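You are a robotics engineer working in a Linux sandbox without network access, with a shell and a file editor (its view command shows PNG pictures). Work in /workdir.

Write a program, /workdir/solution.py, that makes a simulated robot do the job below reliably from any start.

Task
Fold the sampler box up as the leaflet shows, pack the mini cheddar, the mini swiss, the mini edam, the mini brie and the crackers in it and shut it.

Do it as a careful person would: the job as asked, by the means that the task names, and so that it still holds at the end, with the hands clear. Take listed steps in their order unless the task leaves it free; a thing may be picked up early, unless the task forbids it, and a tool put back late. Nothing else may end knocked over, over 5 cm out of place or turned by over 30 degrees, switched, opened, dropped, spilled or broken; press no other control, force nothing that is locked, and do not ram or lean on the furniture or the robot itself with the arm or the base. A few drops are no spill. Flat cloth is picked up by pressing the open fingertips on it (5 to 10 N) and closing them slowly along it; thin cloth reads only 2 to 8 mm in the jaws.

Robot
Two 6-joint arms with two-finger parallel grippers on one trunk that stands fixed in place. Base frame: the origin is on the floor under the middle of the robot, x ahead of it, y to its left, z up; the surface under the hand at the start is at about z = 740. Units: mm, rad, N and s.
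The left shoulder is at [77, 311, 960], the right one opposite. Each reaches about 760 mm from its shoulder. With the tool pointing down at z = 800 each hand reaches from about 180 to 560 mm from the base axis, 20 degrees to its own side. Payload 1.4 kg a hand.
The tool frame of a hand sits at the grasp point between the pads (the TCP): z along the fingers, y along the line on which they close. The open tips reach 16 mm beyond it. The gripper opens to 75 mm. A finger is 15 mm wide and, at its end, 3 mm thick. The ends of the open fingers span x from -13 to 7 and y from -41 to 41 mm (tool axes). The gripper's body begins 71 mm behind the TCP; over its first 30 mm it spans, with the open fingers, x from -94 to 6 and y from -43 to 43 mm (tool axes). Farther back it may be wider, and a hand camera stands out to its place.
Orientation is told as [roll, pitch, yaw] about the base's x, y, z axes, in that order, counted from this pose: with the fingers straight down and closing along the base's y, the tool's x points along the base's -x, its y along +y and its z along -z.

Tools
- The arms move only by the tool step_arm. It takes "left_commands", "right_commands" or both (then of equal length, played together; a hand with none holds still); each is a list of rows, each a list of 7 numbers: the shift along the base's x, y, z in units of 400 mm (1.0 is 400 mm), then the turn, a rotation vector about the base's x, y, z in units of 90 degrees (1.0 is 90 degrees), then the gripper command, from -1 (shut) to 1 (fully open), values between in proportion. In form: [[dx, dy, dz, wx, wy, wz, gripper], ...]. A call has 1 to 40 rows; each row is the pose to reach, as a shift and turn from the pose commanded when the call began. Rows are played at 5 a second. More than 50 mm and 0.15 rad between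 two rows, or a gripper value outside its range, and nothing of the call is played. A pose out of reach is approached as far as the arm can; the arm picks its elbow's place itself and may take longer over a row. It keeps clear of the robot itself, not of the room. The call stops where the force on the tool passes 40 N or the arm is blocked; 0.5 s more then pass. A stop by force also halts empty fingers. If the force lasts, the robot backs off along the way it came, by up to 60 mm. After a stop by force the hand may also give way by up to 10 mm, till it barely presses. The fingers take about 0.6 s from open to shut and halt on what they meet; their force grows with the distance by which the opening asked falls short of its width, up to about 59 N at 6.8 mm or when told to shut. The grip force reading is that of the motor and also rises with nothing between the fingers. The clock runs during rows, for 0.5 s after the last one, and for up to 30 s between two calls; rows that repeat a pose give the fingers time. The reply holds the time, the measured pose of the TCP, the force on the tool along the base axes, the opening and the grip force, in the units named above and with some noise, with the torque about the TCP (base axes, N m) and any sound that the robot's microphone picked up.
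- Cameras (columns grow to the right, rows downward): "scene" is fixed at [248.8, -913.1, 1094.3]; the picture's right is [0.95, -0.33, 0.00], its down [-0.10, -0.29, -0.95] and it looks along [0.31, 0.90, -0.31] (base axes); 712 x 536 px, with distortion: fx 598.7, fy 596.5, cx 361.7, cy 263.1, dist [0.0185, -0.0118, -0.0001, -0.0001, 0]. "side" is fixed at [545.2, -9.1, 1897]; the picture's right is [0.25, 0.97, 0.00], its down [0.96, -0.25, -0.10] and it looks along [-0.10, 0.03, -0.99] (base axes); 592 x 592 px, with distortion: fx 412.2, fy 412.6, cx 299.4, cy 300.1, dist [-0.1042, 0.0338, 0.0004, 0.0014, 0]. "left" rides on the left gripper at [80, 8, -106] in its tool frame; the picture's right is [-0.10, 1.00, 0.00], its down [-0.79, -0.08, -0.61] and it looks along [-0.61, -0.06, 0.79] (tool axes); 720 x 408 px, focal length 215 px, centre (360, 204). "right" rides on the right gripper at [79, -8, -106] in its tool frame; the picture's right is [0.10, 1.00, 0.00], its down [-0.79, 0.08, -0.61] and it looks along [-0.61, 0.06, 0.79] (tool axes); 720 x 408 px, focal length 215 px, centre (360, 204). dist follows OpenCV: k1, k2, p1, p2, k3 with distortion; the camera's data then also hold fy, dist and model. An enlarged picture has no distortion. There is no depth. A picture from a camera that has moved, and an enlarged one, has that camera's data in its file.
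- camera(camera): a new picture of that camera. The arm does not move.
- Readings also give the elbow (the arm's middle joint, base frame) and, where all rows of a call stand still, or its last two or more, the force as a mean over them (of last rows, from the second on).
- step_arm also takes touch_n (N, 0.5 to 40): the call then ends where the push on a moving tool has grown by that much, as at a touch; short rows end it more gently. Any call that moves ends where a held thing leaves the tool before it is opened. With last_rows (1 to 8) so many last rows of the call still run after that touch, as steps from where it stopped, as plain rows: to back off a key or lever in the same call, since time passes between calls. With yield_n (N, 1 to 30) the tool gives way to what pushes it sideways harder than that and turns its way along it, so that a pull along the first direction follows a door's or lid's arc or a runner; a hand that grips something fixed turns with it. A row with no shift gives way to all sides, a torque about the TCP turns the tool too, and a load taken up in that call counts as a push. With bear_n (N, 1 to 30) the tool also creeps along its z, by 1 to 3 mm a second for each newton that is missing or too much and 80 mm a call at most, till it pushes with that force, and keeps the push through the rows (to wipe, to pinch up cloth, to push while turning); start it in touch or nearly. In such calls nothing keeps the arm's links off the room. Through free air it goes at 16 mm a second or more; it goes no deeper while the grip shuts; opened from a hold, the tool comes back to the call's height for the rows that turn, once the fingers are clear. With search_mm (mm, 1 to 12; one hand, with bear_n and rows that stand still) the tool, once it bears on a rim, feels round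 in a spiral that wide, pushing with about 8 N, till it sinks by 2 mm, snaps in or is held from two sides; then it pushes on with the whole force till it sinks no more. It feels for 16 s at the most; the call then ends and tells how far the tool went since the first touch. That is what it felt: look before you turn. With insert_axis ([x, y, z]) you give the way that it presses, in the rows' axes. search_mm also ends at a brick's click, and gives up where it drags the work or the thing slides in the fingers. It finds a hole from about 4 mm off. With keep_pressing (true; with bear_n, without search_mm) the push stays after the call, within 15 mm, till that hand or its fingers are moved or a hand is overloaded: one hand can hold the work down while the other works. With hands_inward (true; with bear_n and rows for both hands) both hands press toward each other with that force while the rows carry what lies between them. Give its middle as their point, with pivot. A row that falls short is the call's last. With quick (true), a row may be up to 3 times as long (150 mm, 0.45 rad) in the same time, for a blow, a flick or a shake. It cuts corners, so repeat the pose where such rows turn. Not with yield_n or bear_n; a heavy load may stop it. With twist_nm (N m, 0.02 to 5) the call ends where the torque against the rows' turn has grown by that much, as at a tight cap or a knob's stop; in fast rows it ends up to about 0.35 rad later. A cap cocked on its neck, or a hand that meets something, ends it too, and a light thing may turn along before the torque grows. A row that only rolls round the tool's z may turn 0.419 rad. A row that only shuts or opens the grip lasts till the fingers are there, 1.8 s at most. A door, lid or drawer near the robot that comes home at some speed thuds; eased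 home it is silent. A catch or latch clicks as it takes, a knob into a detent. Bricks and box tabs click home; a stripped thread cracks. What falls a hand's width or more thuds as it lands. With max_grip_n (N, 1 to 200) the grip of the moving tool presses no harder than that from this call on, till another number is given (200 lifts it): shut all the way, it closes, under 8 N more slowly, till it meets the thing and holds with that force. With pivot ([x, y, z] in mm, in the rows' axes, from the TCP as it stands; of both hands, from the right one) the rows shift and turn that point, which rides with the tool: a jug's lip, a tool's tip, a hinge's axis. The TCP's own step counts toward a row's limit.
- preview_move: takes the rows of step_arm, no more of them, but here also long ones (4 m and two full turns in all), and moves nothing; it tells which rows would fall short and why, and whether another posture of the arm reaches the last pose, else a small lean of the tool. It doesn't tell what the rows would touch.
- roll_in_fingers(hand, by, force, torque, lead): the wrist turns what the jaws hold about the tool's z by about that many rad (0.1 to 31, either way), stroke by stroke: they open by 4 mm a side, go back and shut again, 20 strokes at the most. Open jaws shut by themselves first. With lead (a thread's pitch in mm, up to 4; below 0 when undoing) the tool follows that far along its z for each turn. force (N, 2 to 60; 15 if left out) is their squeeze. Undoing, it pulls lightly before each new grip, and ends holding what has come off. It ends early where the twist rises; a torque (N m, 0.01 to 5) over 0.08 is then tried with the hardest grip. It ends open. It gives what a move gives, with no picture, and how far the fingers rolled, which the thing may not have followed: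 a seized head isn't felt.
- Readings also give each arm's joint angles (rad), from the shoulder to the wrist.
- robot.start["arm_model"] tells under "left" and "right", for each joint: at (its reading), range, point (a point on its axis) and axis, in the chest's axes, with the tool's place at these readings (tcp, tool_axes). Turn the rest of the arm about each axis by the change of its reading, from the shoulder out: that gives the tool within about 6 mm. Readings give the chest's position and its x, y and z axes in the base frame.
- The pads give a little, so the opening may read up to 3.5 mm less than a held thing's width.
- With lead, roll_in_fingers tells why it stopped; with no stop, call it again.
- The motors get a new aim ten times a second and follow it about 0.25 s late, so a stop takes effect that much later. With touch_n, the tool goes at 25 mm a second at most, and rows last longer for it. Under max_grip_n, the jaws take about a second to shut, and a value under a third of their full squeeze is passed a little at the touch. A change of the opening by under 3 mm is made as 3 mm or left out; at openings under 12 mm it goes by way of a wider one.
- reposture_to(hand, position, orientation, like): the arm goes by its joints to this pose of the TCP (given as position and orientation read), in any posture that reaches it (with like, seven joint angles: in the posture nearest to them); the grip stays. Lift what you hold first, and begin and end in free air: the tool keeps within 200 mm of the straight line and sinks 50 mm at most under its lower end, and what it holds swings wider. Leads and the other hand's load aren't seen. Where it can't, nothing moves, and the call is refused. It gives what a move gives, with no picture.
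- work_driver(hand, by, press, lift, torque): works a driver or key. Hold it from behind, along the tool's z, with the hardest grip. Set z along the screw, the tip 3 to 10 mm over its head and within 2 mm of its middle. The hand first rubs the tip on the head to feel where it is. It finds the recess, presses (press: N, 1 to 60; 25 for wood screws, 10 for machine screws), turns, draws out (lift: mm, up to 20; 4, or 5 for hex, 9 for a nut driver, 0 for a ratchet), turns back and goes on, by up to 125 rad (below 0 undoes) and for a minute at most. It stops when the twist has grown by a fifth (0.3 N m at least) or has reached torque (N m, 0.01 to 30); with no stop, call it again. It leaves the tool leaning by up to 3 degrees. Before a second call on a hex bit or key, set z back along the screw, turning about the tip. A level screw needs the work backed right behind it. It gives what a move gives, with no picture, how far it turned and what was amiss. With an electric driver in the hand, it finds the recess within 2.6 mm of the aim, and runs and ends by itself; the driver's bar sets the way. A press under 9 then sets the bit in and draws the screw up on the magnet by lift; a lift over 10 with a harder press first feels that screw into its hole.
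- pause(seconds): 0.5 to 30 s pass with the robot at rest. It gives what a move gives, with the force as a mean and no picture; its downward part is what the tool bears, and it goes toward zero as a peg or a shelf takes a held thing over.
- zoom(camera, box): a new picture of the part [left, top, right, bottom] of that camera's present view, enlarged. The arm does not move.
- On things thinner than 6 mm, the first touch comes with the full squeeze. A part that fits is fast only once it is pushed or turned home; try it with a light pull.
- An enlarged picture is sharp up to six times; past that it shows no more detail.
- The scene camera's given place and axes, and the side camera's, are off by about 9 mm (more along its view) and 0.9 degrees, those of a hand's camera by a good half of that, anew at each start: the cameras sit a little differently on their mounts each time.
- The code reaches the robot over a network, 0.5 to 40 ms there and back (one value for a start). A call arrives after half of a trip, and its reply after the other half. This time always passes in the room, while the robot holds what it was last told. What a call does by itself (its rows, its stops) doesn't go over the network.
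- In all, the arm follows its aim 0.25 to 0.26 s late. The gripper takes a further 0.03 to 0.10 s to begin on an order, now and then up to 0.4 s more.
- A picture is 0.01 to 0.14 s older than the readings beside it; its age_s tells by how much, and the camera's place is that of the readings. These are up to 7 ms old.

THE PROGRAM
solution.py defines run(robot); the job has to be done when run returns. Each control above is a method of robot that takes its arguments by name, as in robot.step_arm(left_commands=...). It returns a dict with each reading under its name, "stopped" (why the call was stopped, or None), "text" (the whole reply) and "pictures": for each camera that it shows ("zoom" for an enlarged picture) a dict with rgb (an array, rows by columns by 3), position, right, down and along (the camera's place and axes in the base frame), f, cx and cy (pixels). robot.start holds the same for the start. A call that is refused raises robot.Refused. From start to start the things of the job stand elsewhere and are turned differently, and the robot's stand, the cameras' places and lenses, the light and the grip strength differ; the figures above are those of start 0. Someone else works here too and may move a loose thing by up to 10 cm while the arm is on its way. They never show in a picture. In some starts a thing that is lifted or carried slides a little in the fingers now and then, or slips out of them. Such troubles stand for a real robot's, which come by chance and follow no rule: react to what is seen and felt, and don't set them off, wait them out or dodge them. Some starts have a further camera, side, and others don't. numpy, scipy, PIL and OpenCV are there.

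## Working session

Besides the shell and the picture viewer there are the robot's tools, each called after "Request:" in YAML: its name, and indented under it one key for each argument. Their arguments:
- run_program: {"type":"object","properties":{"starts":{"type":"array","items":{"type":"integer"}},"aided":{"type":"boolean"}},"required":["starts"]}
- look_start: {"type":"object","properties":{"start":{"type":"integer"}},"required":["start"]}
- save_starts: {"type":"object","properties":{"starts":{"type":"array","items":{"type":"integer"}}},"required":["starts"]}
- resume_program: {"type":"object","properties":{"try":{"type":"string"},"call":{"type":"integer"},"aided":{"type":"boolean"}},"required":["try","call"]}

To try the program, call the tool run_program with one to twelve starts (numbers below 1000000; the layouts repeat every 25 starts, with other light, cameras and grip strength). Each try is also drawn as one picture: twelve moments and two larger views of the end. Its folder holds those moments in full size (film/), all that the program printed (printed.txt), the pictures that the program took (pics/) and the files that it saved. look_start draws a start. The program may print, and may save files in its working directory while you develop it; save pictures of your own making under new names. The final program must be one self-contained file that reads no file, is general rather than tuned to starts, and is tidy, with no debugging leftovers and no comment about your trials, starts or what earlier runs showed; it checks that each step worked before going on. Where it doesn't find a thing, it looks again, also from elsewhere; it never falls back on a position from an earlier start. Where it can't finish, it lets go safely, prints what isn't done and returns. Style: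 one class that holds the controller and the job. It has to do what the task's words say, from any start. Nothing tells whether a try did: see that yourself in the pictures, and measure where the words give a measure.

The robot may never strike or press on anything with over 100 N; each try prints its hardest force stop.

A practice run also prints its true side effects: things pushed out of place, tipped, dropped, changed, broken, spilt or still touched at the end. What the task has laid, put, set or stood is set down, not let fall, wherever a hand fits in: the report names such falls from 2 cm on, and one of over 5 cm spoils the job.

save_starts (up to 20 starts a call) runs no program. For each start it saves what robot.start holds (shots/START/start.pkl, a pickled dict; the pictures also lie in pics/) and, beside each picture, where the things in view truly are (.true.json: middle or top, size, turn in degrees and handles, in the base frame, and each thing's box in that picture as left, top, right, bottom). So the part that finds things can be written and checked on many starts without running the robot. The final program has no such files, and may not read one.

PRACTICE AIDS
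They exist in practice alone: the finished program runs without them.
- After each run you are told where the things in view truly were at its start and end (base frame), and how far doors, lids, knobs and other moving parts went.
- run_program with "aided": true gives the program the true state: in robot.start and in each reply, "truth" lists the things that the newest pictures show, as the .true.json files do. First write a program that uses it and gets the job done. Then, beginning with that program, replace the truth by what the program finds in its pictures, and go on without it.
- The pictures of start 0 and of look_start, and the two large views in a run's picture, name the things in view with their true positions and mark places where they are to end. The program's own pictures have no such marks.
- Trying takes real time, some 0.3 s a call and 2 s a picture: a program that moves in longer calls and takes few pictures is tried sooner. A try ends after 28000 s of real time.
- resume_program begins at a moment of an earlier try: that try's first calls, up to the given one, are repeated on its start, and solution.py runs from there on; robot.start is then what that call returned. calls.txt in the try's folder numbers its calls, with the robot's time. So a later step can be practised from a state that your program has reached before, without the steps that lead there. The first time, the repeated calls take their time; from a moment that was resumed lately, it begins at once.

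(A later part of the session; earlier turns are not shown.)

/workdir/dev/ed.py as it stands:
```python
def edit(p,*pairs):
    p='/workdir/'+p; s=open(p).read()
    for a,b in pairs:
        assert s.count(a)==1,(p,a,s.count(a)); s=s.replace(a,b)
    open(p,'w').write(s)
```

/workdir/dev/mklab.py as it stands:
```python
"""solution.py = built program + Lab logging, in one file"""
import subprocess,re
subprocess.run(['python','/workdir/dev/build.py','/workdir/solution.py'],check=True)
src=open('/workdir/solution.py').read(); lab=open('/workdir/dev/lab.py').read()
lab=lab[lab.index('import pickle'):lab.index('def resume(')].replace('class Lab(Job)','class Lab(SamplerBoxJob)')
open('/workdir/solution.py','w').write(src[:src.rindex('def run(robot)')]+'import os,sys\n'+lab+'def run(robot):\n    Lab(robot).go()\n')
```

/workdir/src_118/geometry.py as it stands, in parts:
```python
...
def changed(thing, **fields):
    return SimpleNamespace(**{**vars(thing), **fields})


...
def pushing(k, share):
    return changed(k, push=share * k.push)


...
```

```bash
cd /workdir && grep -n "tightest" src/*.py dev/lab.py; python dev/mklab.py && cd dev && cat dry.py | head -40 && python - <<'EOF'
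import ast,builtins,re
src=open('/workdir/solution.py').read(); t=ast.parse(src)
defs=[n.name for n in ast.walk(t) if isinstance(n,ast.FunctionDef)]
print('unused',[d for d in defs if len(re.findall(r'\b'+d+r'\b',src))<2])
import importlib.util
sp=importlib.util.spec_from_file_location('sol','/workdir/solution.py'); m=importlib.util.module_from_spec(sp); sp.loader.exec_module(m)
stores={n.id for n in ast.walk(t) if isinstance(n,ast.Name) and isinstance(n.ctx,ast.Store)}|{a.arg for a in ast.walk(t) if isinstance(a,ast.arg)}|set(defs)|{h.name for h in ast.walk(t) if isinstance(h,ast.ExceptHandler)}
print('undefined',{n.id for n in ast.walk(t) if isinstance(n,ast.Name) and n.id not in stores and not hasattr(m,n.id) and not hasattr(builtins,n.id)})
attrs={n.attr for n in ast.walk(t) if isinstance(n,ast.Attribute) and isinstance(n.value,ast.Name) and n.value.id in('self','s') and isinstance(n.ctx,ast.Load)}
sets={n.attr for n in ast.walk(t) if isinstance(n,ast.Attribute) and isinstance(n.ctx,ast.Store)}
print('attrs',[a for a in attrs if a not in sets and not hasattr(m.Lab,a)])
print('unused consts',[k for k in vars(m) if k.isupper() and len(re.findall(r'\b'+k+r'\b',src))<2])
EOF
```

```text
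2543 lines
"""Dry run of the decision logic with ideal outcomes."""
from f3 import *
from lab import *
class Dry(Job):
    def observe(s): pass
    def attempt(s,label,plan,action,*a,most=5):
        s.out.append(f'{label.replace("the ","").replace("make way to","→")[:22]} {plan.margin:.1f}' if plan.margin<ENOUGH or 'aside' in label or label[:4] in('move','fetc') else ('→' if label[:4]=='make' else label[0]))
        s.tried.setdefault(label,[]).append(plan.strokes)
        if s.tries(label)>5: raise Stuck(label)
        if not plan.strokes: raise Setback(label)
        f=getattr(action,'func',action).__name__; a=(*getattr(action,'args',()),*a); A=s.angles
        if f=='lift': A[a[0]]=22
        if f=='raise_front': A.update(front=37,top=0,inner=17)
        if f=='crease_top': A.update(front=28,top=52,inner=11)
        if f=='press_tabs': s.clicked=True
        if f in('fold','fold_ear'): A[a[0]]=rest_angle(a[1]) if f=='fold' else 88
        if f=='fold' and a[0]=='flap': A['flap']=57
        if f=='fold' and a[0] in SIDES: A.update({e:-35 for e in subtree(a[0])[1:]})
        if f=='roll': A.update({'front':90,'top':80,'inner':100,'side+':89,'side-':89}); s.latched=True
        if f=='prop': A.update(back=14)
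        if f=='swing': A.update(back=31)
        if f=='shut': A.update(back=90,lid=90,flap=90)
        if f=='shift': s.place=a[0]; s.items.update({n:changed(s.items[n],place=placed_on(s.place,p)) for n,p in s.packed.items()})
        if f=='fetch': s.items[a[0]]=changed(s.items[a[0]],place=plan.strokes[0].pick['goal'])
        if f=='carry':
            s.note(a[0],plan.strokes[1].pick['place'])
            assert all(overlap(p,q)<30 for p,q in combinations(s.items.values(),2)),'stacked' 
    def retreat(s): pass
if __name__=='__main__':
  for k in map(int,sys.argv[1:]):
    c=world(k,Dry); c.out=[]; t=time.time()
    try: c.loop()
    except Stuck as e: c.out.append('STUCK '+str(e))
    print(k,'%.0fs'%(time.time()-t),len(c.out),' '.join(o if len(o)==1 else f'[{o}]' for o in c.out),flush=True)
unused ['pushing', 'fa', 'fat']
undefined set()
attrs ['cost', 'label', 'plan', 'margin']
unused consts []
```

```bash
cd /workdir && grep -n "def pushing" -A6 src/*.py; python - <<'EOF'
import re
s=open('/workdir/dev/build.py').read()
s=s.replace("s=re.sub(r'^ *self\\.tightest = .*\\n','',s,flags=re.M)\n","")
open('/workdir/dev/build.py','w').write(s)
EOF
tail -4 dev/build.py
```

```text
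src/geometry.py:420:def pushing(k, share):
src/geometry.py-421-    return changed(k, push=share * k.push)
src/geometry.py-422-
src/geometry.py-423-
src/geometry.py-424-def hand_axes(closing, lean=0.0, pitch=0.0, flip=1, skew=0.0):
src/geometry.py-425-    """Tool axes with the finger flip on the side closing, the hand leaning to that side and pitched to its camera."""
src/geometry.py-426-    closing = apply(turn(UP * rad(skew)), unit(closing * LEVEL))
    body+=[p.strip('\n') for p in parts[1:]]
s=HEAD+'\n\n\n'.join(top)+'\n\n\nclass SamplerBoxJob:\n    """The controller of both arms, and the job."""\n\n'+'\n\n'.join(body)+'\n\n\ndef run(robot):\n    SamplerBoxJob(robot).run()\n'
compile(s,'solution','exec')
open(sys.argv[1] if len(sys.argv)>1 else '/workdir/solution.py','w').write(s); print(s.count('\n'),'lines')
```

```bash
cd /workdir && python - <<'EOF'
import sys; sys.path.insert(0,'dev')
from ed import edit
edit('src/geometry.py',('''def pushing(k, share):
    return changed(k, push=share * k.push)


''',''))
EOF
python dev/mklab.py && sed -i 's/^    Lab(robot).go()$/    j=Lab(robot); j.stop_after=lambda s:s.reply["time_s"]>170; j.go()/' solution.py && tail -2 solution.py
```

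```text
2539 lines
def run(robot):
    j=Lab(robot); j.stop_after=lambda s:s.reply["time_s"]>170; j.go()
```

Request:
run_program:
  starts: [410]
  aided: true

```text
start 410: the program ran to its end; ended at 171 s after 195 calls; force stops 0; side effects: none; picture: runs/124_start410/film.png
truly, at the start (base frame, mm): sampler box middle [407.0, 151.0, 741.0], turned -179.0 degrees; mini cheddar middle [258.0, 439.0, 751.0], turned -162.0 degrees; sampler box inside top [407.0, 150.0, 743.0], turned -179.0 degrees; mini swiss middle [310.0, -409.0, 751.0], turned 152.0 degrees; mini edam middle [385.0, 451.0, 751.0], turned -35.0 degrees; mini brie middle [502.0, 436.0, 751.0], turned -45.0 degrees; crackers middle [523.0, -398.0, 751.0], turned 86.0 degrees; sampler box right front ear middle [281.0, 277.0, 741.0], turned to -0.0 degrees (shut 90.0, open 0.0); sampler box right side middle [283.0, 149.0, 741.0], turned to 0.0 degrees (shut 90.0, open 0.0); sampler box front wall middle [404.0, 279.0, 741.0], turned to -0.0 degrees (shut 90.0, open 0.0); sampler box wall top middle [404.0, 309.0, 741.0], turned to -0.0 degrees (shut 90.0, open 0.0); sampler box inner wall middle [403.0, 339.0, 741.0], turned to 0.0 degrees (shut 90.0, open 0.0); sampler box lid flap middle [413.0, -218.0, 741.0], turned to 0.0 degrees (shut 90.0, open 0.0); sampler box left front ear middle [527.0, 281.0, 741.0], turned to -0.0 degrees (shut 90.0, open 0.0); sampler box right back ear middle [286.0, 22.0, 741.0], turned to 0.0 degrees (shut 90.0, open 0.0); sampler box left side middle [530.0, 153.0, 741.0], turned to 0.0 degrees (shut 90.0, open 0.0)
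truly, at the end (base frame, mm): sampler box middle [400.0, 150.0, 741.0], turned -178.0 degrees; mini cheddar middle [258.0, 439.0, 751.0], turned -162.0 degrees; sampler box inside top [400.0, 148.0, 743.0], turned -178.0 degrees; mini swiss middle [310.0, -409.0, 751.0], turned 152.0 degrees; mini edam middle [385.0, 451.0, 751.0], turned -35.0 degrees; mini brie middle [502.0, 436.0, 751.0], turned -45.0 degrees; crackers middle [523.0, -398.0, 751.0], turned 86.0 degrees; sampler box right front ear middle [273.0, 274.0, 742.0], turned to 0.0 degrees (shut 90.0, open 0.0); sampler box inner wall middle [394.0, 337.0, 742.0], turned to -0.0 degrees (shut 90.0, open 0.0); sampler box wall top middle [395.0, 308.0, 742.0], turned to -0.0 degrees (shut 90.0, open 0.0); sampler box front wall middle [396.0, 278.0, 742.0], turned to 0.0 degrees (shut 90.0, open 0.0); sampler box lid flap middle [411.0, -220.0, 741.0], turned to 0.0 degrees (shut 90.0, open 0.0); sampler box left front ear middle [506.0, 278.0, 768.0], turned to -26.0 degrees (shut 90.0, open 0.0); sampler box right side middle [277.0, 146.0, 742.0], turned to 0.0 degrees (shut 90.0, open 0.0); sampler box right lid wing middle [295.0, -108.0, 742.0], turned to 0.0 degrees (shut 90.0, open 0.0); sampler box left side middle [497.0, 153.0, 768.0], turned to 88.6 degrees (shut 90.0, open 0.0)
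truly, parts that move: sampler box right front ear turns from 90 (shut) to 0 (open) degrees: -0 at the start, -0 to -0 on the way, 0 at the end; sampler box right side turns from 90 (shut) to 0 (open) degrees: 0 at the start, 0 to 0 on the way, 0 at the end; sampler box front wall turns from 90 (shut) to 0 (open) degrees: -0 at the start, -0 to -0 on the way, 0 at the end; sampler box wall top turns from 90 (shut) to 0 (open) degrees: -0 at the start, -0 to -0 on the way, -0 at the end; sampler box inner wall turns from 90 (shut) to 0 (open) degrees: 0 at the start, 0 to 0 on the way, -0 at the end; sampler box lid flap turns from 90 (shut) to 0 (open) degrees: 0 at the start, 0 to 0 on the way, 0 at the end; sampler box left front ear turns from 90 (shut) to 0 (open) degrees: -0 at the start, -51.9 to -0 on the way, -26 at the end; sampler box right back ear turns from 90 (shut) to 0 (open) degrees: 0 at the start, 0 to 0 on the way, 0 at the end
```

```bash
cd /workdir && cat runs/119_start410/log.txt | cut -c1-220
```

```text
cat: runs/119_start410/log.txt: No such file or directory
```

```bash
cd /workdir; ls -dt runs/* | head -8; cat runs/124_start410/log.txt | cut -c1-220; tail -2 solution.py
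```

```text
runs/124_start410
runs/118_start410
runs/118_start400
runs/118_start408
runs/118_start406
runs/118_start409
runs/118_start417
runs/118_start421
survey t=66 (410,149,181) table 210.0 gains [1.13, 0.78, 0.61]
   ->
@66 t=66 lift the side- 1.8 l2.4 alo=-80,fli=1,pit=0
   -> (403,149,181) off [-6.7 -0.3  0.7] s-=20 [settle 4] nip:7 nip:49
@109 t=107 fold the side- 1.7 l2.5 alo=-40,fli=-1,ske=0,lea=5,pit=-15 | r1.1 spo=[55__0],hea=144,pit=30
end t=171 calls=195 cpu=12 mb=266
def run(robot):
    j=Lab(robot); j.stop_after=lambda s:s.reply["time_s"]>170; j.go()
```

```bash
cd /workdir && python dev/mklab.py && tail -2 solution.py && rm -rf src_124 && cp -r src src_124
```

```text
2539 lines
def run(robot):
    Lab(robot).go()
```

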